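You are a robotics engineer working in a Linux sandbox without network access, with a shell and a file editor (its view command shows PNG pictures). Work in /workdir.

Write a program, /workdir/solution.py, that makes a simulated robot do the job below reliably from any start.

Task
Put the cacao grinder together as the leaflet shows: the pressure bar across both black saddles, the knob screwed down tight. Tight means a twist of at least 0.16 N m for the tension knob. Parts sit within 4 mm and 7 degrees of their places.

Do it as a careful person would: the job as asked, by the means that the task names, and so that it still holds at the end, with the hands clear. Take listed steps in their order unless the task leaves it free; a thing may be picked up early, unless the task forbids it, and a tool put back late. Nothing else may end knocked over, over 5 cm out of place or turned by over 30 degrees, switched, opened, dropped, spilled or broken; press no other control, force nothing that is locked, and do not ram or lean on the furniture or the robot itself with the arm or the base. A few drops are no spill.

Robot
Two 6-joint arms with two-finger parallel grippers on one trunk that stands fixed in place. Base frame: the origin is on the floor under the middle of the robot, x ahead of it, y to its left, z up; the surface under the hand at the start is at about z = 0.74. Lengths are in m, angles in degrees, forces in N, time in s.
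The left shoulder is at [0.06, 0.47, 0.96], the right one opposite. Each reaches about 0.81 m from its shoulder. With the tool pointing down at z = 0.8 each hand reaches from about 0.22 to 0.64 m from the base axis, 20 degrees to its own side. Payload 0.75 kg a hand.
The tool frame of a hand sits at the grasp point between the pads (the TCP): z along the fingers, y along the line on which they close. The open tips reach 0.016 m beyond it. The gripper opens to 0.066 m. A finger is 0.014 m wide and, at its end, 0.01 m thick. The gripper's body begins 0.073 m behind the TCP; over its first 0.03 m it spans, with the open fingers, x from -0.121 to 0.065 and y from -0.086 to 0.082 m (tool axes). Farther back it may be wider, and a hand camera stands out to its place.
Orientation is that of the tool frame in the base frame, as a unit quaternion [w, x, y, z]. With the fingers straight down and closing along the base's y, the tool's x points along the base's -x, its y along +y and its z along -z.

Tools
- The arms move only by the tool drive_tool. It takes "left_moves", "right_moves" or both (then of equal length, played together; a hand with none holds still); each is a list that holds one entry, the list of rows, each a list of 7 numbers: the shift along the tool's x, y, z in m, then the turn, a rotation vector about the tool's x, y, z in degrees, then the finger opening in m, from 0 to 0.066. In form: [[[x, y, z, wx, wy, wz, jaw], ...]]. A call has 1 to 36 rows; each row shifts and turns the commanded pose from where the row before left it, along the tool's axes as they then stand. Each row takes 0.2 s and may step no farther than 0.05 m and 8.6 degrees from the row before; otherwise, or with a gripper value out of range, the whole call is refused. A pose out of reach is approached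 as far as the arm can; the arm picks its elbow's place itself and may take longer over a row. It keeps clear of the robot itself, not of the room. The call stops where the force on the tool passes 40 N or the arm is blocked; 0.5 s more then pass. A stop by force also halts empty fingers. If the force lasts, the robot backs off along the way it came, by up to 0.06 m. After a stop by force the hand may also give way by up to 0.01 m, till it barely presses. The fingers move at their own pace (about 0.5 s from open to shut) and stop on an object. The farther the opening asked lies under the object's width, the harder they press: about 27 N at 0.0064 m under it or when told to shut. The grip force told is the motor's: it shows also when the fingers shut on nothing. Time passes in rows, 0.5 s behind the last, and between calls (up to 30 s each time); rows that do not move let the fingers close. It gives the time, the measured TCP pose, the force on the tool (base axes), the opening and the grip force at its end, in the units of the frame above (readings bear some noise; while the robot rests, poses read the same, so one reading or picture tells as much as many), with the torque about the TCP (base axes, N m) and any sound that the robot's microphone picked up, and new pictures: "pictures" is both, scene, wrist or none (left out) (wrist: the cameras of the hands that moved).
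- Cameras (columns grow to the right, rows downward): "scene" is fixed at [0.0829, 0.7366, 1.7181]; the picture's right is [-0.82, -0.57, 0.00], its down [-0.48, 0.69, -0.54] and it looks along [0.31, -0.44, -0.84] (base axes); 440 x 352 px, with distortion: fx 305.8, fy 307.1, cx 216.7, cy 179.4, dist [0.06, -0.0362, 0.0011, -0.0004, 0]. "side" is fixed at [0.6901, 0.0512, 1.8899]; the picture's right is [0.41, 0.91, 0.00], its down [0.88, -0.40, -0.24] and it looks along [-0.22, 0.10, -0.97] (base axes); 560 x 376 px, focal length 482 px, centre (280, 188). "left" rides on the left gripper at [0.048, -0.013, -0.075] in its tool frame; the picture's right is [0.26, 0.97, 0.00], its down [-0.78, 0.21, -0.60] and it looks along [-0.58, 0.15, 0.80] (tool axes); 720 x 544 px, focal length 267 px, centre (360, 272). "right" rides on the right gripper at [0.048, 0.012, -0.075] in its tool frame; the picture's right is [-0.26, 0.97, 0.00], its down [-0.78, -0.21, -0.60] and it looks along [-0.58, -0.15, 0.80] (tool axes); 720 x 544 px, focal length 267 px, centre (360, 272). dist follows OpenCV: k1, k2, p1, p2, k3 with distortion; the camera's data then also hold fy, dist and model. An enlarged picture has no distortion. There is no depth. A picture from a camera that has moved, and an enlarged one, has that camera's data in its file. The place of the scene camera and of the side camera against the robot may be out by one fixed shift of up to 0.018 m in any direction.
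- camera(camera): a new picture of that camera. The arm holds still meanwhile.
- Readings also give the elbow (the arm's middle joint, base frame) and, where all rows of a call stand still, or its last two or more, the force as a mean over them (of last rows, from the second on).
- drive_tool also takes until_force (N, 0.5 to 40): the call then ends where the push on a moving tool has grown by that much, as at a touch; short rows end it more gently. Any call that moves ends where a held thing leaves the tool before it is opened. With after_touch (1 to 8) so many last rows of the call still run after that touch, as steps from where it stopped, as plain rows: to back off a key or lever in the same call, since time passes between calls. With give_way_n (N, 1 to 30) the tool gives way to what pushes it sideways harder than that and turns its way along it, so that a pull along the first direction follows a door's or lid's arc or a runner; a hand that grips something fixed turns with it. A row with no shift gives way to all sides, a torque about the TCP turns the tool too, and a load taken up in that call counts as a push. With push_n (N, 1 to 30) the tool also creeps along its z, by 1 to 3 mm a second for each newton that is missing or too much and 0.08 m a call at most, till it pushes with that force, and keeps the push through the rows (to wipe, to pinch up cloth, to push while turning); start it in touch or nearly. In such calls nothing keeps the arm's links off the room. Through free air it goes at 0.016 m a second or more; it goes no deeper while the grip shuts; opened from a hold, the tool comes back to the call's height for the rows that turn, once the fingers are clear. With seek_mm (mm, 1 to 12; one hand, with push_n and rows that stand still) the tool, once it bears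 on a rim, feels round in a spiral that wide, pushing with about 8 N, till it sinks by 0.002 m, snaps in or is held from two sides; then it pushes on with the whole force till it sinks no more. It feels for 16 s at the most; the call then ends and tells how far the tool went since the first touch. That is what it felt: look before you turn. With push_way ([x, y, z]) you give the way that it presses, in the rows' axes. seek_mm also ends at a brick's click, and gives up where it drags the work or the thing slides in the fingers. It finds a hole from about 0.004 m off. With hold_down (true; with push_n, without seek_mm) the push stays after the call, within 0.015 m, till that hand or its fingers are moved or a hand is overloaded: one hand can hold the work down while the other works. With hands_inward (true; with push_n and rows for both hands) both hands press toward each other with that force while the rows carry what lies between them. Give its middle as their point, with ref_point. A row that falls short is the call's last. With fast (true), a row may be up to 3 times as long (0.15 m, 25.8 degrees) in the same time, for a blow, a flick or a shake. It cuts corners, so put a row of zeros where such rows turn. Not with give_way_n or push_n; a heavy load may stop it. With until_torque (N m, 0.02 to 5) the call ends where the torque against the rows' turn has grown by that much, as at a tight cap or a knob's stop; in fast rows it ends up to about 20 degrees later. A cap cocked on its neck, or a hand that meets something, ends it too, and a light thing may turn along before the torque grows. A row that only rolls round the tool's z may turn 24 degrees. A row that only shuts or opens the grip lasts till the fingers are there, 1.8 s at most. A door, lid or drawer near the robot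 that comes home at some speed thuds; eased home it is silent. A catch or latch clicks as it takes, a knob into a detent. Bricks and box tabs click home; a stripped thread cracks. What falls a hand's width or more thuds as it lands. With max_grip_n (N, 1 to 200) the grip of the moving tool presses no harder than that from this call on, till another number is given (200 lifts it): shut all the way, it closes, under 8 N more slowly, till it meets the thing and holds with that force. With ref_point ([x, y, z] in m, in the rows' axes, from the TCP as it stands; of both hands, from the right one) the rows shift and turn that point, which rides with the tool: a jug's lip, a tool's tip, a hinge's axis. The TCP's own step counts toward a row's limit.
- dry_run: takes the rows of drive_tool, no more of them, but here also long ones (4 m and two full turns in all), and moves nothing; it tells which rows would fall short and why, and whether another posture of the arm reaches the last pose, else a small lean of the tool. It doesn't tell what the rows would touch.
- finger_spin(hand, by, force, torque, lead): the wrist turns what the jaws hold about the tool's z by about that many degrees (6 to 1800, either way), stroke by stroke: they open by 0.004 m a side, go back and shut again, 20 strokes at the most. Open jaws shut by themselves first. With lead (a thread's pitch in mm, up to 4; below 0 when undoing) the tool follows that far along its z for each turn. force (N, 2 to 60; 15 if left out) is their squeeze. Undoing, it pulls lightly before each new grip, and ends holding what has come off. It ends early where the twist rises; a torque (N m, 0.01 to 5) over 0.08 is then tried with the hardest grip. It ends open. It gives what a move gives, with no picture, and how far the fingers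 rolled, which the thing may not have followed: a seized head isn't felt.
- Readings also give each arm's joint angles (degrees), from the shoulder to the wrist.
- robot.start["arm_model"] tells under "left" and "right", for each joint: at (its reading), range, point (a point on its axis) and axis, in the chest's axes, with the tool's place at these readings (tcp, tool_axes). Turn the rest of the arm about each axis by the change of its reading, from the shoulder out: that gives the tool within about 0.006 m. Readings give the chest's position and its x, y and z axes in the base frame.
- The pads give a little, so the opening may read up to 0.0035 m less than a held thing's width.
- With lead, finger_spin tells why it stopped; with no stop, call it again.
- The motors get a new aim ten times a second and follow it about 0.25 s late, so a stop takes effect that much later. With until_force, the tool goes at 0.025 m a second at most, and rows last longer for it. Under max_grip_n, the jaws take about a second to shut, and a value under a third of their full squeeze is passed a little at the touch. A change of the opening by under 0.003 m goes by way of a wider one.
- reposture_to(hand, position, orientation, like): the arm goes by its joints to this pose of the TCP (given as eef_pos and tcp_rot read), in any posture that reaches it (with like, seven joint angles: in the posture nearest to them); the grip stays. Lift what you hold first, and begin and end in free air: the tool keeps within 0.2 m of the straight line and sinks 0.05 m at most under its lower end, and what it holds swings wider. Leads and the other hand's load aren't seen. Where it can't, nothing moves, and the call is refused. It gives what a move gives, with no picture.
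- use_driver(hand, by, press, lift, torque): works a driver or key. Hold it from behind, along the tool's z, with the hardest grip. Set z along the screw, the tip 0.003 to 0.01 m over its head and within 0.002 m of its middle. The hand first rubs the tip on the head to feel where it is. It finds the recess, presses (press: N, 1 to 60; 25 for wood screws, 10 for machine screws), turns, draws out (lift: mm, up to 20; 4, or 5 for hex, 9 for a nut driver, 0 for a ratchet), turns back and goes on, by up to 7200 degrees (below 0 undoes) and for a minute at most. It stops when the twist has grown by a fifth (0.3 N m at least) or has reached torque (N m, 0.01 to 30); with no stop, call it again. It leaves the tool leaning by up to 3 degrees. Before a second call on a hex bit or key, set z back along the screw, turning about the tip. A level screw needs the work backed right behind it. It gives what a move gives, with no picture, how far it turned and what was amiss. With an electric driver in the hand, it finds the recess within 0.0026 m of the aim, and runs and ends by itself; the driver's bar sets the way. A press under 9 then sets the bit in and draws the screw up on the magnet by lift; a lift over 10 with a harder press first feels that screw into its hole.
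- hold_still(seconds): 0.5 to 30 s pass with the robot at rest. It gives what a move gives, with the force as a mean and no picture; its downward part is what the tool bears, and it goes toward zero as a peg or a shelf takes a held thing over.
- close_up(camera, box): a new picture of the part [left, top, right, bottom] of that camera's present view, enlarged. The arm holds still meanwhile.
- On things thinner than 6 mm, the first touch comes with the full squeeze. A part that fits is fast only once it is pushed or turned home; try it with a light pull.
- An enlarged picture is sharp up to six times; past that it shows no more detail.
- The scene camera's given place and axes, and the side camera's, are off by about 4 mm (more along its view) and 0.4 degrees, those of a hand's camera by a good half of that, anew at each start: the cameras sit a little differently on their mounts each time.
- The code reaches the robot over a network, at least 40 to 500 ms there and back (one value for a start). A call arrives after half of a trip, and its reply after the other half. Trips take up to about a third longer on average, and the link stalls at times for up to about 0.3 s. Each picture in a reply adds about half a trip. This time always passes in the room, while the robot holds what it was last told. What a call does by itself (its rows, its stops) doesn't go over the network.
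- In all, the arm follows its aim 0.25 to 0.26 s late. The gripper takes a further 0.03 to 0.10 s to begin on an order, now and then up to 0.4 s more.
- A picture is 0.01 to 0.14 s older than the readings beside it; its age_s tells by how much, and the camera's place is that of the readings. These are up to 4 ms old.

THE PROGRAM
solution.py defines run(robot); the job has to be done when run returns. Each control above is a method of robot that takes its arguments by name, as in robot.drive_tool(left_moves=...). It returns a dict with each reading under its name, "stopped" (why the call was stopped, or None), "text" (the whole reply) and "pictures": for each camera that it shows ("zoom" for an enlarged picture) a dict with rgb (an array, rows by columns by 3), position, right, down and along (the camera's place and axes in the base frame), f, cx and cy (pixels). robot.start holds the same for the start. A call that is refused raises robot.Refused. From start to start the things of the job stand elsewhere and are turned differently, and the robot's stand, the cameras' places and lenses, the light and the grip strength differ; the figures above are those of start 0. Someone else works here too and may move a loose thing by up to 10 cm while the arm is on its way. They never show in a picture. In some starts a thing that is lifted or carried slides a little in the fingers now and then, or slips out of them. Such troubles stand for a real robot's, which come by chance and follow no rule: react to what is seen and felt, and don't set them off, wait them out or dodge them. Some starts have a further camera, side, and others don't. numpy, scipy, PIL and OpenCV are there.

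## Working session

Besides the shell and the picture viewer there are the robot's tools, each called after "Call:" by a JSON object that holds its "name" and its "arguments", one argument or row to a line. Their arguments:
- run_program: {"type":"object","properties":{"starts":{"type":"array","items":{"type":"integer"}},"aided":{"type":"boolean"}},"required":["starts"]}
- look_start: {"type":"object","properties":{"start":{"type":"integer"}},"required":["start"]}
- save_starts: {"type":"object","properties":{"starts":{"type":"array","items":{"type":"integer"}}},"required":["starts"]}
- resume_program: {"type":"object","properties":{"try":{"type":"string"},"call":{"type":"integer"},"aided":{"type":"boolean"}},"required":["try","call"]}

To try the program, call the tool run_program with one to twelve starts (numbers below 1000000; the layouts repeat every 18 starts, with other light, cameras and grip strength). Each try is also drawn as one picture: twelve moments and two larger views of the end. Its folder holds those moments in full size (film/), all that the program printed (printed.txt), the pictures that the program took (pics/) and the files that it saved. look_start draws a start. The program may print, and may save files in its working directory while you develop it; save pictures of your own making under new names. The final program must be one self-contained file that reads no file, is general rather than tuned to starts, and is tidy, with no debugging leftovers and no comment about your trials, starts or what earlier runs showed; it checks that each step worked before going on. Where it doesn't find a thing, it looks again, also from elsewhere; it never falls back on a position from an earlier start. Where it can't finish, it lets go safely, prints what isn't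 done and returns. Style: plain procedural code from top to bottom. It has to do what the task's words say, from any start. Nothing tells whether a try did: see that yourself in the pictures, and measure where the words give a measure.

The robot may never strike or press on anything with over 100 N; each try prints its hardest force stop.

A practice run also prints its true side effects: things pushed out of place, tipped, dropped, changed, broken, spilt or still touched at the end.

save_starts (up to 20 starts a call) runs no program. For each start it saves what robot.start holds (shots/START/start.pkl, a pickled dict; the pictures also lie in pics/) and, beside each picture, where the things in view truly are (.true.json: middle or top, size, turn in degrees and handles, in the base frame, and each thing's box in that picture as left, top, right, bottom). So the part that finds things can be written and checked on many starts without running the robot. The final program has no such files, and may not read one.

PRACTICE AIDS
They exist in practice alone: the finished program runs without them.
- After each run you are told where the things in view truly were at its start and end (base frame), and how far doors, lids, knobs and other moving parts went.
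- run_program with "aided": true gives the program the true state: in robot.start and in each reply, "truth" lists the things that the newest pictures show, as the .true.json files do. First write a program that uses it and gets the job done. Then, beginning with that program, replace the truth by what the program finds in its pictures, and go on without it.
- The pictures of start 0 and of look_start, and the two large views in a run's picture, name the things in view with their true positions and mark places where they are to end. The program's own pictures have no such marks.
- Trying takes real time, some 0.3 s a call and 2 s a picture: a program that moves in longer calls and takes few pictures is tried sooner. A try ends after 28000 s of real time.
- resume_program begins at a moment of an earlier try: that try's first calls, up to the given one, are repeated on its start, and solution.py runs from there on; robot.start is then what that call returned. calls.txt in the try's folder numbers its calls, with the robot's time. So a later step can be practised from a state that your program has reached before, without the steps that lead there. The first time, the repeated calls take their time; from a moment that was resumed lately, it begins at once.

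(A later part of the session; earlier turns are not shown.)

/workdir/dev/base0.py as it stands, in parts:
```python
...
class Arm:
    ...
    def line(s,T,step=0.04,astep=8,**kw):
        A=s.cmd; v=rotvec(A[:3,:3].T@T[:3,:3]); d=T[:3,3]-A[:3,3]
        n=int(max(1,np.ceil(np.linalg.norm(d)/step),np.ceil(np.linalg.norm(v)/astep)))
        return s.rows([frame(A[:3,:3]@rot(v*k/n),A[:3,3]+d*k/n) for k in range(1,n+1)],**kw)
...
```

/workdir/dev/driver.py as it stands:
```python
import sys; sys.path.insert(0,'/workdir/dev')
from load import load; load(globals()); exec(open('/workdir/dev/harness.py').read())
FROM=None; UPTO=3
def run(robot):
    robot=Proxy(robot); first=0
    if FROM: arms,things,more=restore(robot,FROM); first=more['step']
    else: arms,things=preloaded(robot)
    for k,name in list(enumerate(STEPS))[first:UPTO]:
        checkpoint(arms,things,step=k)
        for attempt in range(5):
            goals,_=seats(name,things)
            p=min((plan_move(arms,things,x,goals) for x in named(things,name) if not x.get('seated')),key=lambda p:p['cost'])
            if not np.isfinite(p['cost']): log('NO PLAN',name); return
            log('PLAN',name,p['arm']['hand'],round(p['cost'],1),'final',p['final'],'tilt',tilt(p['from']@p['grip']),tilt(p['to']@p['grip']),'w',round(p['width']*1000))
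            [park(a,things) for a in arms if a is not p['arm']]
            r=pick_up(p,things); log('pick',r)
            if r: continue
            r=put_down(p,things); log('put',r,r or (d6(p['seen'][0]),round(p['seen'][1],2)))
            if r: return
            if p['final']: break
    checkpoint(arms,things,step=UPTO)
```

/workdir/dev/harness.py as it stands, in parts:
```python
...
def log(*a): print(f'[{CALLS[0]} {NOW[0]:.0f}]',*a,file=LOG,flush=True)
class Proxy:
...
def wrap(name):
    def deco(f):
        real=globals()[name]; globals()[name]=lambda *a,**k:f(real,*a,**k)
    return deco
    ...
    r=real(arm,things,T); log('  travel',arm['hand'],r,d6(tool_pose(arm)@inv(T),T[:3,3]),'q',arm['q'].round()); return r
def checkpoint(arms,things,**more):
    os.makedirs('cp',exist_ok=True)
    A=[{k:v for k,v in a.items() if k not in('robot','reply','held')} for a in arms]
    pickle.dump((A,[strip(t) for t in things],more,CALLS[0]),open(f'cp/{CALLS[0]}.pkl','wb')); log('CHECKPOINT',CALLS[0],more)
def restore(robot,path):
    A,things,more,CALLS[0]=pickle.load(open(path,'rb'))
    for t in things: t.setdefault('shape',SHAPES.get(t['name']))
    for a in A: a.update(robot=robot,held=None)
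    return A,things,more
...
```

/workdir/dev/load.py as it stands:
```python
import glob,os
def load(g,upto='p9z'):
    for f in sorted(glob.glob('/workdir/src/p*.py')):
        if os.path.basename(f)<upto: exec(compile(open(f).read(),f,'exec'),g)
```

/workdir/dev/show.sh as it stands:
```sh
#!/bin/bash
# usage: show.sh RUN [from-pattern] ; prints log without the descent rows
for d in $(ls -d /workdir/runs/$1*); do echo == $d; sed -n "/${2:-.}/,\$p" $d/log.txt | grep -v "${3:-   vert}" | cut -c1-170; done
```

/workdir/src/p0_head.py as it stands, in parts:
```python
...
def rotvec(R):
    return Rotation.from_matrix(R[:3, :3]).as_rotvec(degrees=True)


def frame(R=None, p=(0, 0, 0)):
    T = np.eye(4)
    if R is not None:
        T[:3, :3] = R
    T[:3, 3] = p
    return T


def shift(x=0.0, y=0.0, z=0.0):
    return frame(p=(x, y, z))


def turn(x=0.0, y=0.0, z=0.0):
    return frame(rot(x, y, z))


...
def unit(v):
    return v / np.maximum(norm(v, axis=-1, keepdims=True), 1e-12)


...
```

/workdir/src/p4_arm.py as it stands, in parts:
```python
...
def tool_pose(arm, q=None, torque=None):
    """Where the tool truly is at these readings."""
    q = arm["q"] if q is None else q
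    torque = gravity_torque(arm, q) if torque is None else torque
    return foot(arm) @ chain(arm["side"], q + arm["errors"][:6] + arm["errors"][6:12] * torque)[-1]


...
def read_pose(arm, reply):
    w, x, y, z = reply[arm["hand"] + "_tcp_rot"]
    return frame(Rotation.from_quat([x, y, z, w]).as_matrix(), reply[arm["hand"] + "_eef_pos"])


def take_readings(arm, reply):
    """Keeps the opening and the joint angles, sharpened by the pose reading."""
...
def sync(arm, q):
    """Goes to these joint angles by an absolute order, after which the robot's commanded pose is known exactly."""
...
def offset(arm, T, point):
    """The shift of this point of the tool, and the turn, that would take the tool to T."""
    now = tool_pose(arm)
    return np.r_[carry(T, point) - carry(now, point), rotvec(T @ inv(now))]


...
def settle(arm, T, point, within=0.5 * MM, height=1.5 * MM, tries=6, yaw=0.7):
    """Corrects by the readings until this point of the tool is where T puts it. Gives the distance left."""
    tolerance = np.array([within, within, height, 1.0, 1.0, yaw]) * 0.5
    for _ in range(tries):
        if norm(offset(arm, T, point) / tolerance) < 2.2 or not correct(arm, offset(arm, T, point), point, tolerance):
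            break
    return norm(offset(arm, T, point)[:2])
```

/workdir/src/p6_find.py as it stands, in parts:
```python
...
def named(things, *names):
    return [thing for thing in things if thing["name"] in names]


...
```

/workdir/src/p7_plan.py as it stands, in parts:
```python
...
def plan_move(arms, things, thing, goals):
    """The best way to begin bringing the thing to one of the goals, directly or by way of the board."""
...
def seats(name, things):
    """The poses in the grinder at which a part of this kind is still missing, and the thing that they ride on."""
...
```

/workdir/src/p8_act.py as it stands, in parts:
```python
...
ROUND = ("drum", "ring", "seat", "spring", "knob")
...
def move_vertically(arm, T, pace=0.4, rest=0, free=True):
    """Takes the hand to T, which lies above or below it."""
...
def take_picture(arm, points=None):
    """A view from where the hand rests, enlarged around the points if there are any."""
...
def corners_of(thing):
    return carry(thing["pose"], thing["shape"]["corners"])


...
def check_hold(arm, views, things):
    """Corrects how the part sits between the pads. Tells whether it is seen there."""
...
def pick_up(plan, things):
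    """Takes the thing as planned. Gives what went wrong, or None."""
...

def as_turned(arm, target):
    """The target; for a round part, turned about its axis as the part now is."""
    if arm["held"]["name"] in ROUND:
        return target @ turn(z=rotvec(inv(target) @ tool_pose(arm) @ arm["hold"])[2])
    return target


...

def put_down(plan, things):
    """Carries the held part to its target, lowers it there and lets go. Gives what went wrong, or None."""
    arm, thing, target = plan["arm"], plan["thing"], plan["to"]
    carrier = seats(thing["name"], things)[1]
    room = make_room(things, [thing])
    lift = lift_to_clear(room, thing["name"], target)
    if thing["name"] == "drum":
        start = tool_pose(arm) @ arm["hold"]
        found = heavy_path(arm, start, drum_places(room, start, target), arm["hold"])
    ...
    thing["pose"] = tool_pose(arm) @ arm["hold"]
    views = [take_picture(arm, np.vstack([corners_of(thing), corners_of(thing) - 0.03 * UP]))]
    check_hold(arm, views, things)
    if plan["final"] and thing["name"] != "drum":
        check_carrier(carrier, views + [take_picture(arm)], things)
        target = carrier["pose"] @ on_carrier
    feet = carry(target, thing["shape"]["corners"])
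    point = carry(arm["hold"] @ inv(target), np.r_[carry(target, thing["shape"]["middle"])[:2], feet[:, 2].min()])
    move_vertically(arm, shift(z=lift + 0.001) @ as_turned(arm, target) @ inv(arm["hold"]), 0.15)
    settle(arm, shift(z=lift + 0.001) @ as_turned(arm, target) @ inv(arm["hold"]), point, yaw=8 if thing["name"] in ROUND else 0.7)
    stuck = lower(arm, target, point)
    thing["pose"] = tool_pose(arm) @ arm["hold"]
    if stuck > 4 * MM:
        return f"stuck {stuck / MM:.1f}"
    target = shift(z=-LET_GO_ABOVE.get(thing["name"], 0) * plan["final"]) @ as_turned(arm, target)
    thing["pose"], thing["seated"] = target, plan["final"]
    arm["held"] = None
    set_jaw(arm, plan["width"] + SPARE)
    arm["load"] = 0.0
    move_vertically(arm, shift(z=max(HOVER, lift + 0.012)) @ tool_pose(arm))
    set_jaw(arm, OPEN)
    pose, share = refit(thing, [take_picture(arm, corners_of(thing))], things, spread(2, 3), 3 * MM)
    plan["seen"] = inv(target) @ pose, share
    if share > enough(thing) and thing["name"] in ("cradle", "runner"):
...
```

Call:
{"name": "run_program", "arguments": {
  "starts": [12],
  "aided": true
}}

```text
start 12: the program ran to its end; ended at 137 s after 104 calls; force stops 0; side effects: none; picture: runs/019_start12/film.png
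truly, at the start (base frame, m): grinder base middle [0.511, 0.306, 0.858], turned -91.0 degrees; grinder drum middle [0.598, 0.547, 0.79], turned 2.0 degrees; thrust ring middle [0.36, 0.3, 0.758], turned 151.0 degrees; runner cradle middle [0.543, 0.107, 0.783], turned 94.0 degrees; stone runner middle [0.324, 0.471, 0.78], turned -136.0 degrees; runner saddle middle [0.344, 0.192, 0.773], turned 40.0 degrees; drum scraper middle [0.3, 0.047, 0.759], turned 176.0 degrees; spring seat middle [0.393, 0.492, 0.758], turned 139.0 degrees; stone runner middle [0.401, 0.696, 0.78], turned -154.0 degrees; runner saddle middle [0.411, 0.033, 0.773], turned -91.0 degrees; drum scraper middle [0.566, -0.163, 0.745], turned -37.0 degrees; spring seat middle [0.395, 0.116, 0.758], turned 1.0 degrees; pressure bar middle [0.351, 0.039, 0.759], turned -91.0 degrees; pressure spring middle [0.322, 0.715, 0.764], turned 88.0 degrees; tension knob middle [0.419, -0.067, 0.766], turned -27.0 degrees; scraper holder middle [0.549, -0.055, 0.774], turned -91.0 degrees
truly, at the end (base frame, m): grinder base middle [0.511, 0.306, 0.858], turned -91.0 degrees; grinder drum middle [0.598, 0.547, 0.79], turned 2.0 degrees; thrust ring middle [0.36, 0.3, 0.758], turned 151.0 degrees; runner cradle middle [0.543, 0.107, 0.783], turned 94.0 degrees; stone runner middle [0.324, 0.471, 0.78], turned -136.0 degrees; runner saddle middle [0.344, 0.192, 0.773], turned 40.0 degrees; drum scraper middle [0.3, 0.047, 0.759], turned 176.0 degrees; spring seat middle [0.393, 0.492, 0.758], turned 139.0 degrees; stone runner middle [0.401, 0.696, 0.78], turned -154.0 degrees; runner saddle middle [0.411, 0.033, 0.773], turned -91.0 degrees; drum scraper middle [0.566, -0.163, 0.745], turned -37.0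 degrees; spring seat middle [0.395, 0.116, 0.758], turned 1.0 degrees; pressure bar middle [0.351, 0.039, 0.759], turned -91.0 degrees; pressure spring middle [0.322, 0.715, 0.764], turned 88.0 degrees; tension knob middle [0.419, -0.067, 0.766], turned -27.0 degrees; green cutting board middle [0.472, 0.306, 0.747], turned -91.0 degrees
```

```bash
cd /workdir; python3 - <<'EOF'
import pickle,numpy as np,cv2
L=pickle.load(open('runs/019_start12/fine.pkl','rb'))
A=np.array([l[1] for l in L]); Q=np.array([l[2] for l in L]); print(L[0][3].round(2))
ims=[]
for j in range(6):
    im=np.full((300,430,3),255,np.uint8); sc=[150,60,100,100,100,100][j]; c=A[0,j]
    for k in np.arange(-2,2.01,.25): cv2.line(im,(0,int(150-k*sc)),(430,int(150-k*sc)),(225,225,225),1)
    for X,col in((A,(255,0,0)),(Q,(0,0,255))):
        P=np.stack([5+np.arange(len(X))*420/len(X),150-(X[:,j]-c)*sc],1).astype(np.int32); cv2.polylines(im,[P],False,col,1,cv2.LINE_AA)
        for p in P: cv2.circle(im,tuple(map(int,p)),1,col,-1)
    cv2.putText(im,f'j{j}',(5,15),0,.5,(0,0,0)); ims.append(im)
cv2.imwrite('pics/a.png',np.vstack([np.hstack(ims[:3]),np.hstack(ims[3:])]))
EOF
```

```text
[ 0.    6.14  3.63  0.18  0.13 -0.  ]
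```

View /workdir/pics/a.png

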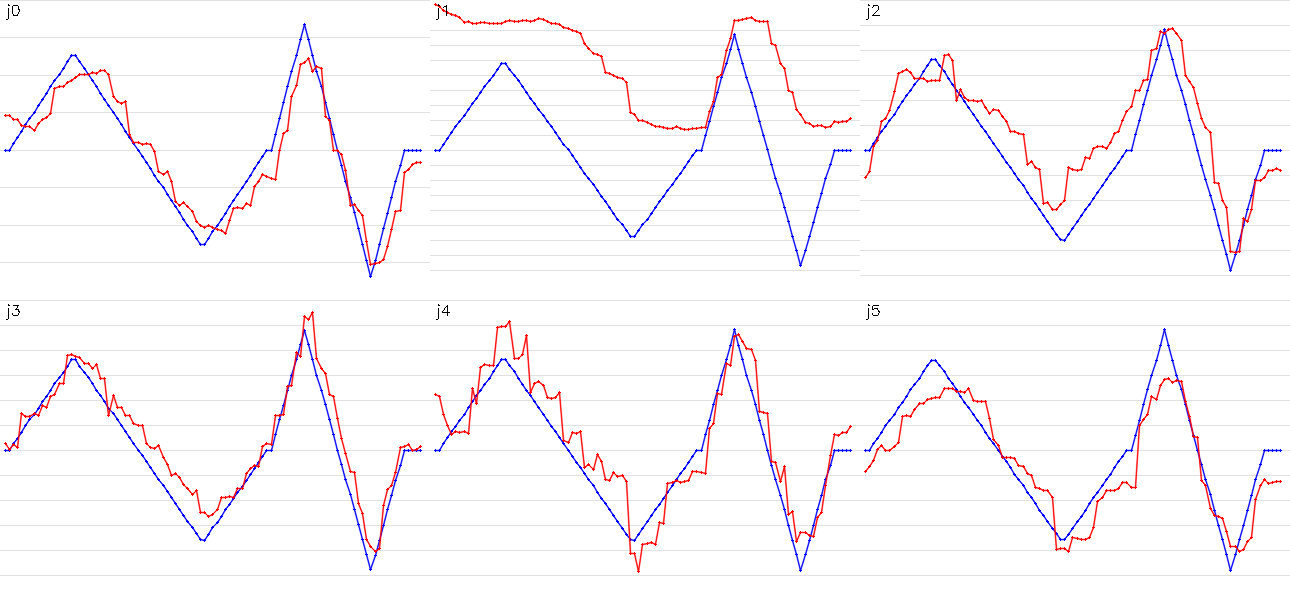

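```bash
cd /workdir
cat > dev/probe_seek.py <<'EOF'
import sys; sys.path.insert(0,'/workdir/dev')
from load import load; load(globals()); exec(open('/workdir/dev/harness.py').read())
real_lower=lower
def lower(arm,target,point):
    tool=target@inv(arm['hold']); H=lambda:(-offset(arm,tool,point)[:3]*1000).round(1)
    for dx,dy in((2,0),(0,2),(-2,0),(0,-2),(2.5,2.5),(-1,1),(-3,0)):
        T=shift(dx*MM,dy*MM,0.036)@tool
        move_vertically(arm,T,0.15); settle(arm,T,point,tries=3)
        h=real_lower(arm,shift(dx*MM,dy*MM,0.015)@target,point); log('TRY',dx,dy,'at',H())
        if h>4*MM:
            r=arm['robot'].drive_tool(left_moves=[[[0,0,0,0,0,0,0]]*2],push_n=10,seek_mm=4,push_way=(read_pose(arm,arm['reply'])[:3,:3].T@-UP).tolist())
            take_readings(arm,r); log('SEEK',H(),r['text'][:300].replace('\n',' | ')); sync(arm,arm['q']); log('synced',H())
        move_vertically(arm,shift(z=0.038)@tool,0.15,rest=3)
        arm['held']['pose']=tool_pose(arm)@arm['hold']; h=arm['hold']
        check_hold(arm,[take_picture(arm,corners_of(arm['held']))],THINGS); tool=target@inv(arm['hold'])
    return 0.1
def run(robot):
    global THINGS
    robot=Proxy(robot); arms,things,more=restore(robot,'/workdir/runs/018_start12/cp/69.pkl'); THINGS=things
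    name='cradle'; goals,_=seats(name,things); p=plan_move(arms,things,named(things,name)[0],goals)
    log(pick_up(p,things)); log(put_down(p,things))
EOF
cp dev/probe_seek.py solution.py
```

```text
(no output)
```

Call:
{"name": "resume_program", "arguments": {
  "try": "018_start12",
  "call": 69,
  "aided": true
}}

```text
start 12: the program ran to its end; ended at 321 s after 76 calls; force stops 0; side effects: mill cradle is still touched; picture: runs/020_start12/film.png
truly, at the start (base frame, m): grinder base middle [0.511, 0.306, 0.858], turned -91.0 degrees; grinder drum middle [0.598, 0.547, 0.79], turned 2.0 degrees; thrust ring middle [0.36, 0.3, 0.758], turned 151.0 degrees; runner cradle middle [0.543, 0.107, 0.783], turned 94.0 degrees; stone runner middle [0.324, 0.471, 0.78], turned -136.0 degrees; runner saddle middle [0.344, 0.192, 0.773], turned 40.0 degrees; drum scraper middle [0.3, 0.047, 0.759], turned 176.0 degrees; spring seat middle [0.393, 0.492, 0.758], turned 139.0 degrees; stone runner middle [0.401, 0.696, 0.78], turned -154.0 degrees; runner saddle middle [0.411, 0.033, 0.773], turned -91.0 degrees; drum scraper middle [0.566, -0.163, 0.745], turned -37.0 degrees; spring seat middle [0.395, 0.116, 0.758], turned 1.0 degrees; pressure bar middle [0.351, 0.039, 0.759], turned -91.0 degrees; pressure spring middle [0.322, 0.715, 0.764], turned 88.0 degrees; tension knob middle [0.419, -0.067, 0.766], turned -27.0 degrees; scraper holder middle [0.549, -0.055, 0.774], turned -91.0 degrees
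truly, at the end (base frame, m): grinder base middle [0.512, 0.306, 0.858], turned -91.0 degrees; grinder drum middle [0.512, 0.306, 0.864], turned -104.0 degrees; thrust ring middle [0.513, 0.306, 0.882], turned -148.0 degrees; runner cradle middle [0.512, 0.307, 0.915], turned 90.0 degrees; stone runner middle [0.324, 0.471, 0.78], turned -136.0 degrees; runner saddle middle [0.344, 0.192, 0.773], turned 40.0 degrees; drum scraper middle [0.3, 0.047, 0.759], turned 176.0 degrees; spring seat middle [0.393, 0.492, 0.758], turned 139.0 degrees; stone runner middle [0.401, 0.696, 0.78], turned -154.0 degrees; runner saddle middle [0.411, 0.033, 0.773], turned -91.0 degrees; drum scraper middle [0.566, -0.163, 0.745], turned -37.0 degrees; spring seat middle [0.395, 0.116, 0.758], turned 1.0 degrees; pressure bar middle [0.351, 0.039, 0.759], turned -91.0 degrees; pressure spring middle [0.322, 0.715, 0.764], turned 88.0 degrees; tension knob middle [0.419, -0.067, 0.766], turned -27.0 degrees; green cutting board middle [0.472, 0.306, 0.747], turned -91.0 degrees
```

```bash
cd /workdir; ls runs | tail -2; grep -E 'TRY|SEEK|synced|hold change|STOP|SOUND' runs/020*/log.txt | cut -c1-400
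```

```text
019_start12
020_start12
[82 169]   hold change (tool axes) [-0.2  0.2  0.2] [-0.2  0.  -0.1] True
[91 185] TRY 2 0 at [ 1.4 -0.8 25.8]
[92 205] SEEK [ 2.7 -0.9 -2.9] t: 204.9 | left_eef_pos: [0.5079, 0.3081, 0.9046] | left_tcp_rot: [-0.007, 0.99, -0.02, 0.138] | left_wrist_force: [-22.9, 1.2, 12.8] | left_mean force: [-0.66, -3.16, 9.92] | left_torque: [-0.12, -0.31, -0.05] | left_gripper_width: 0.0453 | left_gripper_force: 20.9 | left_joint angles: [22.6, 19.0, 0.0, 96.1, -8.5
[93 206] synced [ 2.4 -0.9 -3.1]
[95 210]   hold change (tool axes) [-0.3 -0.  -0.9] [ 1.1 -1.5  0.1] True
[102 222] TRY 0 2 at [-0.2 -0.2 14.5]
[104 226]   hold change (tool axes) [ 0. -0.  0.] [-0.1 -0.1 -0. ] True
[110 237] TRY -2 0 at [ 1.4 -2.7 30.6]
[111 244] STOPPED drive_tool stopped in row 2 (left hand): it sank and bears again, or is held from two sides; the commanded pose is now the measured one
[111 244] SEEK [ 1.7 -0.8 -2.6] t: 243.8 | left_eef_pos: [0.5076, 0.3078, 0.9038] | left_tcp_rot: [-0.002, 0.989, -0.02, 0.147] | left_wrist_force: [-0.2, -0.3, 5.0] | left_mean force: [0.11, -0.95, 9.07] | left_torque: [-0.07, -0.2, 0.04] | left_gripper_width: 0.0453 | left_gripper_force: 21.0 | left_joint angles: [22.5, 18.5, 0.0, 97.3, -8.4, 4
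[112 245] synced [ 1.2 -0.8 -2.4]
[114 249]   hold change (tool axes) [-0.1 -0.1 -0.6] [ 0.6 -1.  -0. ] True
[116 253] TRY 0 -2 at [ 2.3 -2.4 31.1]
[117 264] STOPPED drive_tool stopped in row 2 (left hand): it sank and bears again, or is held from two sides; the commanded pose is now the measured one
[117 264] SEEK [ 2.2 -0.9 -1.9] t: 264.4 | left_eef_pos: [0.5072, 0.3077, 0.9034] | left_tcp_rot: [0.003, 0.986, -0.026, 0.164] | left_wrist_force: [-0.2, -1.1, 4.0] | left_mean force: [2.54, -0.59, 9.37] | left_torque: [-0.09, 0.02, -0.02] | left_gripper_width: 0.0454 | left_gripper_force: 21.4 | left_joint angles: [22.6, 17.5, 0.0, 99.4, -8.9, 
[118 266] synced [ 2.1 -1.  -1.9]
[120 270]   hold change (tool axes) [-0.1  0.  -0.2] [ 0.  -0.9  0.1] True
[126 281] TRY 2.5 2.5 at [ 3.8  1.7 28.1]
[127 289] STOPPED drive_tool stopped in row 2 (left hand): it sank and bears again, or is held from two sides; the commanded pose is now the measured one
[127 289] SEEK [ 1.9 -0.4 -2.7] t: 288.7 | left_eef_pos: [0.5083, 0.3079, 0.9027] | left_tcp_rot: [0.001, 0.987, -0.018, 0.16] | left_wrist_force: [0.4, -0.7, 4.9] | left_mean force: [-2.71, -1.3, 9.53] | left_torque: [-0.09, -0.24, -0.01] | left_gripper_width: 0.0456 | left_gripper_force: 20.7 | left_joint angles: [22.6, 18.0, 0.0, 98.7, -9.1, 4
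[128 290] synced [ 1.5 -0.4 -2.4]
[130 294]   hold change (tool axes) [-0.3  0.  -0.6] [-0.3 -0.9 -0.2] True
[134 301] TRY -1 1 at [-0. -0. 15.]
[136 304]   hold change (tool axes) [ 0. -0.  0.] [-0.1 -0.1  0. ] True
[143 317] TRY -3 0 at [ 0.3  0.3 16. ]
[145 320]   hold change (tool axes) [0. 0. 0.] [ 0. -0. -0.] True
```

```bash
cd /workdir
python3 - <<'EOF'
p='src/p8_act.py'; s=open(p).read()
s=s.replace('''def put_down(plan, things):''','''def feel_in(arm):
    """Lets the held part feel for its hole with a light push, and pushes it home."""
    down = read_pose(arm, arm["reply"])[:3, :3].T @ -UP
    take_readings(arm, arm["robot"].drive_tool(**{arm["hand"] + "_moves": [[[0.0] * 6 + [arm["jaw"]]] * 2]},
                                               push_n=8, seek_mm=4, push_way=down.tolist()))
    sync(arm, arm["q"])


def put_down(plan, things):''')
s=s.replace('''point, yaw=8 if thing["name"] in ROUND else 0.7)
    stuck = lower(arm, target, point)
''','''point, 0.7 * MM, 3 * MM, 3,
           8 if thing["name"] in ROUND else 1)
    stuck = lower(arm, target, point)
    if stuck > 3 * MM:
        feel_in(arm)
        stuck = -offset(arm, as_turned(arm, target) @ inv(arm["hold"]), point)[2]
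''')
open(p,'w').write(s)
p='dev/harness.py'; s=open(p).read()
s=s.replace('''def checkpoint(''','''@wrap('lower')
def _(real,arm,target,point):
    r=real(arm,target,point); log('  lower',(-offset(arm,as_turned(arm,target)@inv(arm['hold']),point)*[1e3,1e3,1e3,1,1,1]).round(1),'F',arm['reply'][arm['hand']+'_wrist_force']); LAST['lower']=target,point; return r
@wrap('feel_in')
def _(real,arm):
    r=real(arm); target,point=LAST['lower']; log('  felt',(-offset(arm,as_turned(arm,target)@inv(arm['hold']),point)*[1e3,1e3,1e3,1,1,1]).round(1),'w',round(arm['opening']*1000,1)); return r
def checkpoint(''')
open(p,'w').write(s)
EOF
sed "s#^FROM=.*#FROM='/workdir/runs/018_start13/cp/103.pkl'; UPTO=9#" dev/driver.py > solution.py
```

```text
(no output)
```

Call:
{"name": "resume_program", "arguments": {
  "try": "018_start13",
  "call": 103,
  "aided": true
}}

```text
start 13: the program ran to its end; ended at 318 s after 96 calls; force stops 0; side effects: mill saddle1 is still touched; picture: runs/021_start13/film.png
truly, at the start (base frame, m): grinder base middle [0.467, 0.265, 0.858], turned -90.0 degrees; grinder drum middle [0.451, 0.489, 0.79], turned 175.0 degrees; thrust ring middle [0.315, 0.441, 0.758], turned 176.0 degrees; runner cradle middle [0.479, 0.033, 0.783], turned -177.0 degrees; stone runner middle [0.301, 0.671, 0.78], turned 49.0 degrees; runner saddle middle [0.361, 0.099, 0.773], turned -46.0 degrees; drum scraper middle [0.519, -0.162, 0.757], turned -64.0 degrees; spring seat middle [0.288, 0.167, 0.758], turned 176.0 degrees; stone runner middle [0.393, 0.667, 0.78], turned 39.0 degrees; runner saddle middle [0.395, -0.093, 0.773], turned -6.0 degrees; drum scraper middle [0.569, -0.177, 0.779], turned 150.0 degrees; spring seat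 middle [0.299, 0.215, 0.758], turned -159.0 degrees; pressure bar middle [0.316, -0.084, 0.759], turned -78.0 degrees; pressure spring middle [0.288, 0.091, 0.764], turned 125.0 degrees; tension knob middle [0.604, 0.192, 0.766], turned -9.0 degrees; green cutting board middle [0.427, 0.265, 0.747], turned -90.0 degrees
truly, at the end (base frame, m): grinder base middle [0.467, 0.265, 0.858], turned -90.0 degrees; grinder drum middle [0.467, 0.266, 0.864], turned 175.0 degrees; thrust ring middle [0.467, 0.266, 0.882], turned -23.0 degrees; runner cradle middle [0.467, 0.266, 0.875], turned -88.0 degrees; stone runner middle [0.469, 0.214, 0.866], turned 91.0 degrees; runner saddle middle [0.466, 0.317, 0.889], turned -88.0 degrees; drum scraper middle [0.519, -0.162, 0.757], turned -64.0 degrees; spring seat middle [0.288, 0.167, 0.758], turned 176.0 degrees; stone runner middle [0.466, 0.318, 0.866], turned -88.0 degrees; runner saddle middle [0.472, 0.218, 0.92], turned -86.0 degrees; drum scraper middle [0.569, -0.177, 0.779], turned 150.0 degrees; spring seat middle [0.299, 0.215, 0.758], turned -159.0 degrees; pressure bar middle [0.316, -0.084, 0.759], turned -78.0 degrees; pressure spring middle [0.288, 0.091, 0.764], turned 125.0 degrees; tension knob middle [0.604, 0.192, 0.766], turned -9.0 degrees; green cutting board middle [0.427, 0.265, 0.747], turned -90.0 degrees
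```

```bash
cd /workdir; dev/show.sh 021 . '   vert\|jaw 66'
```

```text
== /workdir/runs/021_start13
[103 0] CHECKPOINT 103 {'step': 3}
[103 0] PLAN runner left 0.4 final True tilt 6 0 w 52
[104 158]   travel left True [-2.   1.   0.2] [ 0.3  0.1 -0.2] q [-28.  21. 106.  -6.  56.  17.]
[105 158]   refit runner [ 0.4 -0.2 -0.4] [ 0.4 -2.3 -0.2] 0.51
[105 158]   refit runner [-0.1 -0.1 -0.4] [ 0.1 -0.1  0.3] 0.47
[108 162]   settle [-2.   0.3 -0.9] -> [-1.7 -0.2 -1.3] [ 0.1 -0.1  0.1] 2
[109 164]   settle [-1.   0.1  0. ] -> [-1.   0.1  0. ] [-0.1  0.1 -0.1] 0
[110 165]   jaw 0 51.0 33.2
[111 167] pick None
[112 173]   travel left True [0.7 2.2 1.3] [-0.1  0.   0.3] q [ 20.  19.  87.   2.  75. -67.]
[113 173]   refit runner [-0.  -0.   1.2] [-1.8 -0.1 -0.1] 0.49
[113 173]   hold change (tool axes) [-0.2 -0.  -1.2] [-0.  -1.8  0.1] True
[114 173]   carrier cradle [-0.5  0.4  0.5] [ 0.2 -0.1  0.3] True
[117 177]   settle [2.1 0.6 0.9] -> [ 0.7  0.3 -0.8] [-0.2  0.1  0.1] 2
[123 184]   lower [ 1.3 -0.9 -0.  -0.2 -0.3 -0. ] F [2.6, -0.9, 3.2]
[124 185]   jaw 61.0 61.0 0.0
[127 189]   refit runner [ 0.   1.8 -1.6] [-1.2 -0.  -1. ] 0.57
[127 189] put None ('[ 1.6  0.  -1.8] [ 1.  -1.2  0. ]', np.float64(0.57))
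[127 189] CHECKPOINT 127 {'step': 4}
[127 189] PLAN runner left 0.4 final True tilt -6 0 w 52
[128 196]   travel left True [-1.3  0.1  0.9] [-0.1  0.1  0.5] q [-44.   9. 125.  10.  48.   1.]
[129 196]   refit runner [0.8 0.3 0.5] [ 3.2 -0.2  2. ] 0.54
[129 196]   refit runner [ 0.2  0.1 -0.2] [ 0.1 -0.  -0.3] 0.49
[130 198]   settle [-0.2  1.1  0.4] -> [-0.2  1.1  0.4] [ 0.1 -0.1 -0.1] 0
[135 203]   settle [-1.5  0.1  0.9] -> [-1.2  0.7 -0. ] [ 0.2 -0.3 -0. ] 4
[136 204]   jaw 0 51.0 32.5
[137 206] pick None
[138 214]   travel left True [ 0.8  0.3 -1.7] [0.1 0.3 0.2] q [ 31.  28.  74.   2.  81. 124.]
[139 214]   refit runner [0.  1.  0.6] [ 1.6  0.1 -0.6] 0.51
[139 214]   hold change (tool axes) [-1.1 -0.  -0.6] [-0.  -1.6  0.6] True
[140 214]   carrier cradle [-0.1  0.2 -0.2] [-0.2  0.1 -0.2] True
[144 220]   settle [-0.7  0.4 -2.9] -> [ 1.1 -0.2  0.6] [-0.7 -0.2  0.1] 3
[150 227]   lower [ 0.4  0.7 -0.2 -0.  -0.   0. ] F [2.7, -0.4, 5.8]
[151 228]   jaw 61.0 60.9 0.1
[154 232]   refit runner [ 0.9 -1.1 -0.7] [ 1.9  0.1 -0.5] 0.58
[154 232] put None ('[ 0.7 -0.9 -1.1] [ 0.5 -1.9  0.1]', np.float64(0.58))
[154 232] CHECKPOINT 154 {'step': 5}
[154 232] PLAN saddle left 0.4 final True tilt 0 0 w 16
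[155 238]   travel left True [ 1.7  0.9 -2.2] [-0.2  0.2  0.1] q [49. 34. 82.  2. 66.  6.]
[156 238]   refit saddle [-0.5  0.1 -0.1] [-0.3 -0.3 -0.3] 0.71
[156 238]   refit saddle [-0.1  0.  -0. ] [-0.1 -0.1  0. ] 0.69
[157 240]   settle [1.1 0.8 0.8] -> [1.1 0.8 0.8] [-0.1  0.2  0.3] 0
[160 243]   settle [1.1 0.1 0.1] -> [0.9 0.3 0.1] [-0.   0.2  0.2] 2
[161 245]   jaw 0 14.6 33.1
[162 246] pick None
[163 252]   travel left True [ 0.4 -0.6  1.2] [-0.  0. -0.] q [ 20.  18.  84.   2.  80. -67.]
[164 252]   refit saddle [-0.2  0.   0.5] [-0.6  0.2  0.3] 0.66
[164 252]   hold change (tool axes) [ 0.1 -0.2 -0.5] [ 0.2 -0.6 -0.2] True
[165 252]   carrier cradle [ 0.5 -0.7  0.1] [ 0.2 -0.1  0.5] True
[169 256]   settle [0.7 1.  0.5] -> [-0.3  0.2 -0.5] [-0.1  0.2  0.1] 3
[173 262]   lower [-0.6  0.3  0.9 -0.   0.2 -0.1] F [1.4, -1.6, 2.8]
[174 263]   jaw 24.8 25.0 0.0
[177 266]   refit saddle [0.2 0.9 0.3] [-0.6  1.7  0.2] 0.69
[177 266] put None ('[-0.8 -0.3  0.3] [-1.7 -0.5  0.2]', np.float64(0.69))
[177 266] CHECKPOINT 177 {'step': 6}
[177 266] PLAN saddle left 5.4 final True tilt -45 -45 w 16
[178 274]   travel left True [0.9 2.5 3. ] [0.1 0.3 0.1] q [ 70.  58.  45. -44.  64.  84.]
[179 274]   refit saddle [-0.1  0.1  0.5] [ 0.1 -0.2  0.3] 0.83
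[179 274]   refit saddle [ 0.7  0.  -0. ] [0. 0. 0.] 0.69
[182 278]   settle [ 2.3  4.2 -3.9] -> [ 0.7 -0.8  2. ] [-0.1  0.1  0.5] 2
[187 284]   settle [ 1.  -1.6  3. ] -> [-1.1  1.7 -3.7] [0.1 0.8 0.1] 4
[188 285]   jaw 0 14.6 32.8
[189 287] pick None
[190 294]   travel left True [ 1.9  2.4 -0.4] [ 0.2 -0.4  0.5] q [ 14.  18.  96.  51.  64. -95.]
[191 294]   refit saddle [-0.  -0.4  0.2] [ 0.6 -0.6  0.2] 0.76
[191 294]   hold change (tool axes) [-0.5 -0.1  0.2] [-0.6  0.6  0.2] True
[192 294]   carrier cradle [-0.3  0.2  0.6] [-0.   0.   0.1] True
[196 299]   settle [0.8 0.5 1.6] -> [0.3 0.  0.4] [-0.3  0.2  0.2] 3
[197 300]   lower [ 2.   0.8 32.7 -0.3 -0.1  0.3] F [3.2, 0.2, 8.5]
[199 318]   felt [ 3.8 -0.9 29.5 -1.6  0.3  2.5] w 14.6
[199 318] put stuck 29.5 stuck 29.5
```

```bash
cd /workdir; python3 - <<'EOF'
p='src/p8_act.py'; s=open(p).read()
a=s.index('def as_turned'); b=s.index('def feel_in')
s=s[:a]+'''def above(arm, target, height):
    """The tool's pose that holds the part this high above the target.

    A round part keeps its present turn. A saddle keeps out from the cradle's hub till its legs are past it."""
    if arm["held"]["name"] in ROUND:
        target = target @ turn(z=rotvec(inv(target) @ tool_pose(arm) @ arm["hold"])[2])
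    return frame(p=height * UP + arm["outward"] * np.interp(height, (0.02, 0.028), (0.6 * MM, 3 * MM))) @ target @ inv(arm["hold"])


def height_above(arm, target, point):
    return -offset(arm, above(arm, target, 0), point)[2]


def lower(arm, target, point):
    """Lowers the held part toward the target in short steps. Gives the height above it at which the part ends."""
    height, trail = height_above(arm, target, point), 0.0
    while True:
        aim = max(height - 9 * MM, 0)
        through = move_vertically(arm, above(arm, target, aim - trail), 0.12, free=False)
        height = height_above(arm, target, point)
        if not through or height < 1.2 * MM or height > aim + 4 * MM or aim == 0:
            return height
        trail = np.clip(trail + 0.5 * (height - aim), -2 * MM, 3 * MM)


'''+s[b:]
a=s.index('    move_vertically(arm, shift(z=lift + 0.001) @ as_turned'); b=s.index('    thing["pose"], thing["seated"] = target')
s=s[:a]+'''    arm["outward"] = unit((target[:3, 3] - carrier["pose"][:3, 3]) * [1, 1, 0]) * (thing["name"] == "saddle" and plan["final"])
    move_vertically(arm, above(arm, target, lift + MM), 0.15)
    settle(arm, above(arm, target, lift + MM), point, 0.7 * MM, 3 * MM, 3, 8 if thing["name"] in ROUND else 1)
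    if lower(arm, target, point) > 3 * MM:
        feel_in(arm)
    thing["pose"] = tool_pose(arm) @ arm["hold"]
    if height_above(arm, target, point) > 4 * MM:
        return f"stuck {height_above(arm, target, point) / MM:.1f}"
    target = above(arm, target, -LET_GO_ABOVE.get(thing["name"], 0) * plan["final"]) @ arm["hold"]
'''+s[b:]
open(p,'w').write(s)
p='dev/harness.py'; s=open(p).read()
s=s.replace("as_turned(arm,target)@inv(arm['hold'])","above(arm,target,0)")
open(p,'w').write(s)
EOF
sed "s#^FROM=.*#FROM='/workdir/runs/021_start13/cp/177.pkl'; UPTO=13#" dev/driver.py > solution.py
```

```text
(no output)
```

Call:
{"name": "resume_program", "arguments": {
  "try": "021_start13",
  "call": 177,
  "aided": true
}}

```text
start 13: the program ran to its end; ended at 400 s after 75 calls; force stops 0; side effects: none; picture: runs/022_start13/film.png
truly, at the start (base frame, m): grinder base middle [0.467, 0.265, 0.858], turned -90.0 degrees; grinder drum middle [0.451, 0.489, 0.79], turned 175.0 degrees; thrust ring middle [0.315, 0.441, 0.758], turned 176.0 degrees; runner cradle middle [0.479, 0.033, 0.783], turned -177.0 degrees; stone runner middle [0.301, 0.671, 0.78], turned 49.0 degrees; runner saddle middle [0.361, 0.099, 0.773], turned -46.0 degrees; drum scraper middle [0.519, -0.162, 0.757], turned -64.0 degrees; spring seat middle [0.288, 0.167, 0.758], turned 176.0 degrees; stone runner middle [0.393, 0.667, 0.78], turned 39.0 degrees; runner saddle middle [0.395, -0.093, 0.773], turned -6.0 degrees; drum scraper middle [0.569, -0.177, 0.779], turned 150.0 degrees; spring seat middle [0.299, 0.215, 0.758], turned -159.0 degrees; pressure bar middle [0.316, -0.084, 0.759], turned -78.0 degrees; pressure spring middle [0.288, 0.091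, 0.764], turned 125.0 degrees; tension knob middle [0.604, 0.192, 0.766], turned -9.0 degrees; green cutting board middle [0.427, 0.265, 0.747], turned -90.0 degrees
truly, at the end (base frame, m): grinder base middle [0.467, 0.265, 0.858], turned -90.0 degrees; grinder drum middle [0.467, 0.266, 0.864], turned 175.0 degrees; thrust ring middle [0.467, 0.266, 0.882], turned -23.0 degrees; runner cradle middle [0.467, 0.265, 0.874], turned -89.0 degrees; stone runner middle [0.469, 0.214, 0.866], turned 91.0 degrees; runner saddle middle [0.465, 0.316, 0.889], turned -89.0 degrees; drum scraper middle [0.518, -0.162, 0.757], turned -63.0 degrees; spring seat middle [0.288, 0.167, 0.758], turned 176.0 degrees; stone runner middle [0.466, 0.317, 0.866], turned -88.0 degrees; runner saddle middle [0.468, 0.215, 0.889], turned -89.0 degrees; drum scraper middle [0.405, 0.264, 0.881], turned 2.0 degrees; spring seat middle [0.299, 0.215, 0.758], turned -159.0 degrees; pressure bar middle [0.316, -0.084, 0.759], turned -78.0 degrees; pressure spring middle [0.288, 0.091, 0.764], turned 125.0 degrees; tension knob middle [0.604, 0.192, 0.766], turned -9.0 degrees; green cutting board middle [0.427, 0.265, 0.747], turned -90.0 degrees
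```

```bash
cd /workdir; dev/show.sh 022 . '   vert\|jaw 66'
```

```text
== /workdir/runs/022_start13
[177 0] CHECKPOINT 177 {'step': 6}
[177 0] PLAN saddle left 5.4 final True tilt -45 -45 w 16
[178 274]   travel left True [1.4 2.6 2.7] [0.  0.2 0.2] q [ 70.  58.  45. -44.  64.  84.]
[179 274]   refit saddle [ 0.6  0.4 -0. ] [ 1.  -0.5  0.4] 0.76
[179 274]   refit saddle [ 0.  -0.2 -0. ] [ 0.1  0.  -0. ] 0.68
[182 278]   settle [ 1.7  3.9 -4.4] -> [ 1.3 -2.8  9.7] [-0.2 -0.5  0.4] 2
[184 282]   settle [ 0.4 -1.6 -0.2] -> [ 0.5 -0.6 -0.6] [0.2 0.2 0. ] 1
[185 283]   jaw 0 15.2 33.3
[186 285] pick None
[187 292]   travel left True [1.6 1.5 1.2] [-0.1 -0.5 -0.1] q [ 14.  18.  95.  52.  65. -96.]
[188 292]   refit saddle [-0.1  0.3  0.5] [0.8 0.3 0.2] 0.75
[188 292]   hold change (tool axes) [-0.3 -0.1 -0.5] [ 0.1  0.8 -0.3] True
[189 292]   carrier cradle [-0.5  0.2  0.6] [-0.1 -0.1  0.4] True
[191 294]   settle [2.5 2.3 0.6] -> [-0.2  0.3 -0.7] [-0.5  0.3  0. ] 1
[196 301]   lower [ 1.5 -0.3 -1.2 -0.  -0.3  0. ] F [-1.8, 1.1, 6.0]
[197 302]   jaw 24.8 25.1 0.2
[200 306]   refit saddle [-1.8  0.9 -0.4] [ 0.  -1.6 -0.3] 0.86
[200 306] put None ('[-0.9 -1.3 -0.4] [ 1.6 -0.  -0.3]', np.float64(0.86))
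[200 306] CHECKPOINT 200 {'step': 7}
[200 306] PLAN scraper right 8.9 final False tilt 45 -41 w 42
[201 313]   travel left True [2.2 0.1 1.8] [-0.1 -0.2 -0. ] q [ -0. -22. 104.   0.  98.  -0.]
[202 319]   travel right True [-1.5 -1.2  2.4] [ 0.1 -0.1  0.3] q [21. 31. 94. 60. 28. 97.]
[203 319]   refit scraper [ 0.6 -0.5 -0.7] [-0.   0.   0.1] 0.7
[203 319]   refit scraper [-0.  -0.1 -0.3] [ 0.  0. -0.] 0.69
[205 322]   settle [-2.2  0.5 -3. ] -> [-0.9  0.  -1.2] [ 0.2 -0.4 -0.2] 1
[206 324]   settle [-0.5 -0.2  0.2] -> [-0.5 -0.2  0.2] [-0.2  0.1  0.2] 0
[207 325]   jaw 0 40.8 32.5
[208 328] pick None
[210 337]   travel right True [1.1 3.5 0.8] [ 0.5 -0.   0.1] q [ 65.  50.  74. -49.  26.  75.]
[211 337]   refit scraper [ 0.3  0.5 -0. ] [0.4 0.1 0. ] 0.82
[211 337]   hold change (tool axes) [-0.3  0.2  0.4] [-0.3 -0.1  0.2] True
[215 341]   settle [1.6 0.9 3.3] -> [ 0.5 -0.8 -0.1] [-0.4 -0.1  0.2] 3
[216 343]   lower [ 0.6 -1.4  1.8  0.  -0.2 -0.1] F [-2.3, -5.6, 3.8]
[217 344]   jaw 51.0 51.0 0.1
[220 347]   refit scraper [ 0.5 -1.4 -0.2] [ 0.1 -0.  -0.1] 0.76
[220 347] put None ('[-1.5  0.1  0.2] [-0.1  0.  -0.1]', np.float64(0.76))
[220 347] PLAN scraper left 2.6 final True tilt -41 45 w 42
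[221 353]   travel right True [ 3.  -0.5 -1.9] [-0.3 -0.1 -0.4] q [  0. -22. 105.  -0.  97.   1.]
[222 359]   travel left True [ 3.  -2.6  1.3] [-0.5 -0.   0.3] q [ 63.  49.  68. -41.  74. 114.]
[223 359]   refit scraper [ 0.2 -1.1  0.5] [-0.   0.1 -0.1] 0.74
[223 359]   refit scraper [0.1 0.1 0.4] [ 0.  0. -0.] 0.73
[226 363]   settle [ 2.4 -3.   4.1] -> [1.  0.6 0.8] [0.6 0.3 0.1] 2
[231 369]   settle [ 2.1 -2.7  2.1] -> [1.1 0.1 0.4] [0.7 0.2 0.3] 4
[232 371]   jaw 0 40.9 33.2
[233 373] pick None
[234 381]   travel left True [0.4 0.4 0.4] [ 0.5 -0.4 -0.1] q [  8.   3. 110.  51.  69.  81.]
[235 381]   refit scraper [ 0.   1.3 -0.1] [-0.1  0.1  0.8] 0.74
[235 381]   hold change (tool axes) [-1.  -0.1 -0.9] [ 0.5  0.1 -0.6] True
[236 381]   carrier cradle [ 0.2 -0.2  0. ] [ 0.2  0.3 -0.3] True
[240 386]   settle [1.1 0.2 0.4] -> [0.2 0.6 0.8] [ 0.2 -0.2  0.4] 3
[248 395]   lower [ 0.6  0.3  1.4 -0.  -0.3  0. ] F [2.4, -0.3, 6.0]
[249 396]   jaw 51.0 50.7 0.2
[252 400]   refit scraper [ 0.2 -0.6 -1.2] [-0.8  0.8  0.7] 0.84
[252 400] put None ('[ 0.4  1.1 -1.2] [ 0.7 -0.8  0.7]', np.float64(0.84))
[252 400] CHECKPOINT 252 {'step': 8}
[252 400] NO PLAN scraper
```

```bash
cd /workdir; sed "s#^FROM=.*#FROM='/workdir/runs/022_start13/cp/252.pkl'; UPTO=13#; s#first=more\['step'\]#first=9#" dev/driver.py > solution.py
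```

```text
(no output)
```

Call:
{"name": "resume_program", "arguments": {
  "try": "022_start13",
  "call": 252,
  "aided": true
}}

```text
start 13: the program ran to its end; ended at 406 s after 2 calls; force stops 0; side effects: none; picture: runs/023_start13/film.png
truly, at the start (base frame, m): grinder base middle [0.467, 0.265, 0.858], turned -90.0 degrees; grinder drum middle [0.451, 0.489, 0.79], turned 175.0 degrees; thrust ring middle [0.315, 0.441, 0.758], turned 176.0 degrees; runner cradle middle [0.479, 0.033, 0.783], turned -177.0 degrees; stone runner middle [0.301, 0.671, 0.78], turned 49.0 degrees; runner saddle middle [0.361, 0.099, 0.773], turned -46.0 degrees; drum scraper middle [0.519, -0.162, 0.757], turned -64.0 degrees; spring seat middle [0.288, 0.167, 0.758], turned 176.0 degrees; stone runner middle [0.393, 0.667, 0.78], turned 39.0 degrees; runner saddle middle [0.395, -0.093, 0.773], turned -6.0 degrees; drum scraper middle [0.569, -0.177, 0.779], turned 150.0 degrees; spring seat middle [0.299, 0.215, 0.758], turned -159.0 degrees; pressure bar middle [0.316, -0.084, 0.759], turned -78.0 degrees; pressure spring middle [0.288, 0.091, 0.764], turned 125.0 degrees; tension knob middle [0.604, 0.192, 0.766], turned -9.0 degrees; green cutting board middle [0.427, 0.265, 0.747], turned -90.0 degrees
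truly, at the end (base frame, m): grinder base middle [0.467, 0.265, 0.858], turned -90.0 degrees; grinder drum middle [0.467, 0.266, 0.864], turned 175.0 degrees; thrust ring middle [0.467, 0.266, 0.882], turned -23.0 degrees; runner cradle middle [0.467, 0.265, 0.874], turned -89.0 degrees; stone runner middle [0.469, 0.214, 0.866], turned 91.0 degrees; runner saddle middle [0.467, 0.316, 0.889], turned -89.0 degrees; drum scraper middle [0.518, -0.162, 0.757], turned -64.0 degrees; spring seat middle [0.288, 0.167, 0.758], turned 176.0 degrees; stone runner middle [0.466, 0.317, 0.866], turned -89.0 degrees; runner saddle middle [0.468, 0.215, 0.889], turned -89.0 degrees; drum scraper middle [0.405, 0.264, 0.881], turned 1.0 degrees; spring seat middle [0.299, 0.215, 0.758], turned -159.0 degrees; pressure bar middle [0.316, -0.084, 0.759], turned -78.0 degrees; pressure spring middle [0.288, 0.091, 0.764], turned 125.0 degrees; tension knob middle [0.604, 0.192, 0.766], turned -9.0 degrees; scraper holder middle [0.514, -0.095, 0.774], turned -90.0 degrees
```

```bash
cd /workdir; dev/show.sh 023 . '   vert\|jaw 66\|travel'
```

```text
== /workdir/runs/023_start13
[252 0] CHECKPOINT 252 {'step': 9}
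[252 0] PLAN bar left 3.1 final True tilt -18 -15 w 22
[254 406]   refit bar [ 0.4 -1.8 -6.5] [ 0.7 -3.2  0.2] 0.73
[254 406]   refit bar [-1.1  1.7 -0. ] [ 0.1 -0.1 -0.3] 0.47
[254 406] pick lies otherwise
[254 406] NO PLAN bar
```

```bash
cd /workdir; cat runs/023_start13/log.txt | cut -c1-150; ls runs/023_start13/ov runs/023_start13/cases
```

```text
[252 0] CHECKPOINT 252 {'step': 9}
[252 0] PLAN bar left 3.1 final True tilt -18 -15 w 22
[253 406]   travel left True [ 2.9 -0.2  1.2] [-0.4 -0.   0.1] q [66. 55. 46. -3. 63. -9.]
[254 406]   refit bar [ 0.4 -1.8 -6.5] [ 0.7 -3.2  0.2] 0.73
[254 406]   refit bar [-1.1  1.7 -0. ] [ 0.1 -0.1 -0.3] 0.47
[254 406] pick lies otherwise
[254 406] NO PLAN bar
runs/023_start13/cases:
254_lying_bar.pkl

runs/023_start13/ov:
254_1_lying_bar.jpg
```

```bash
cd /workdir; cp runs/023_start13/ov/254_1_lying_bar.jpg pics/a.jpg
```

```text
(no output)
```

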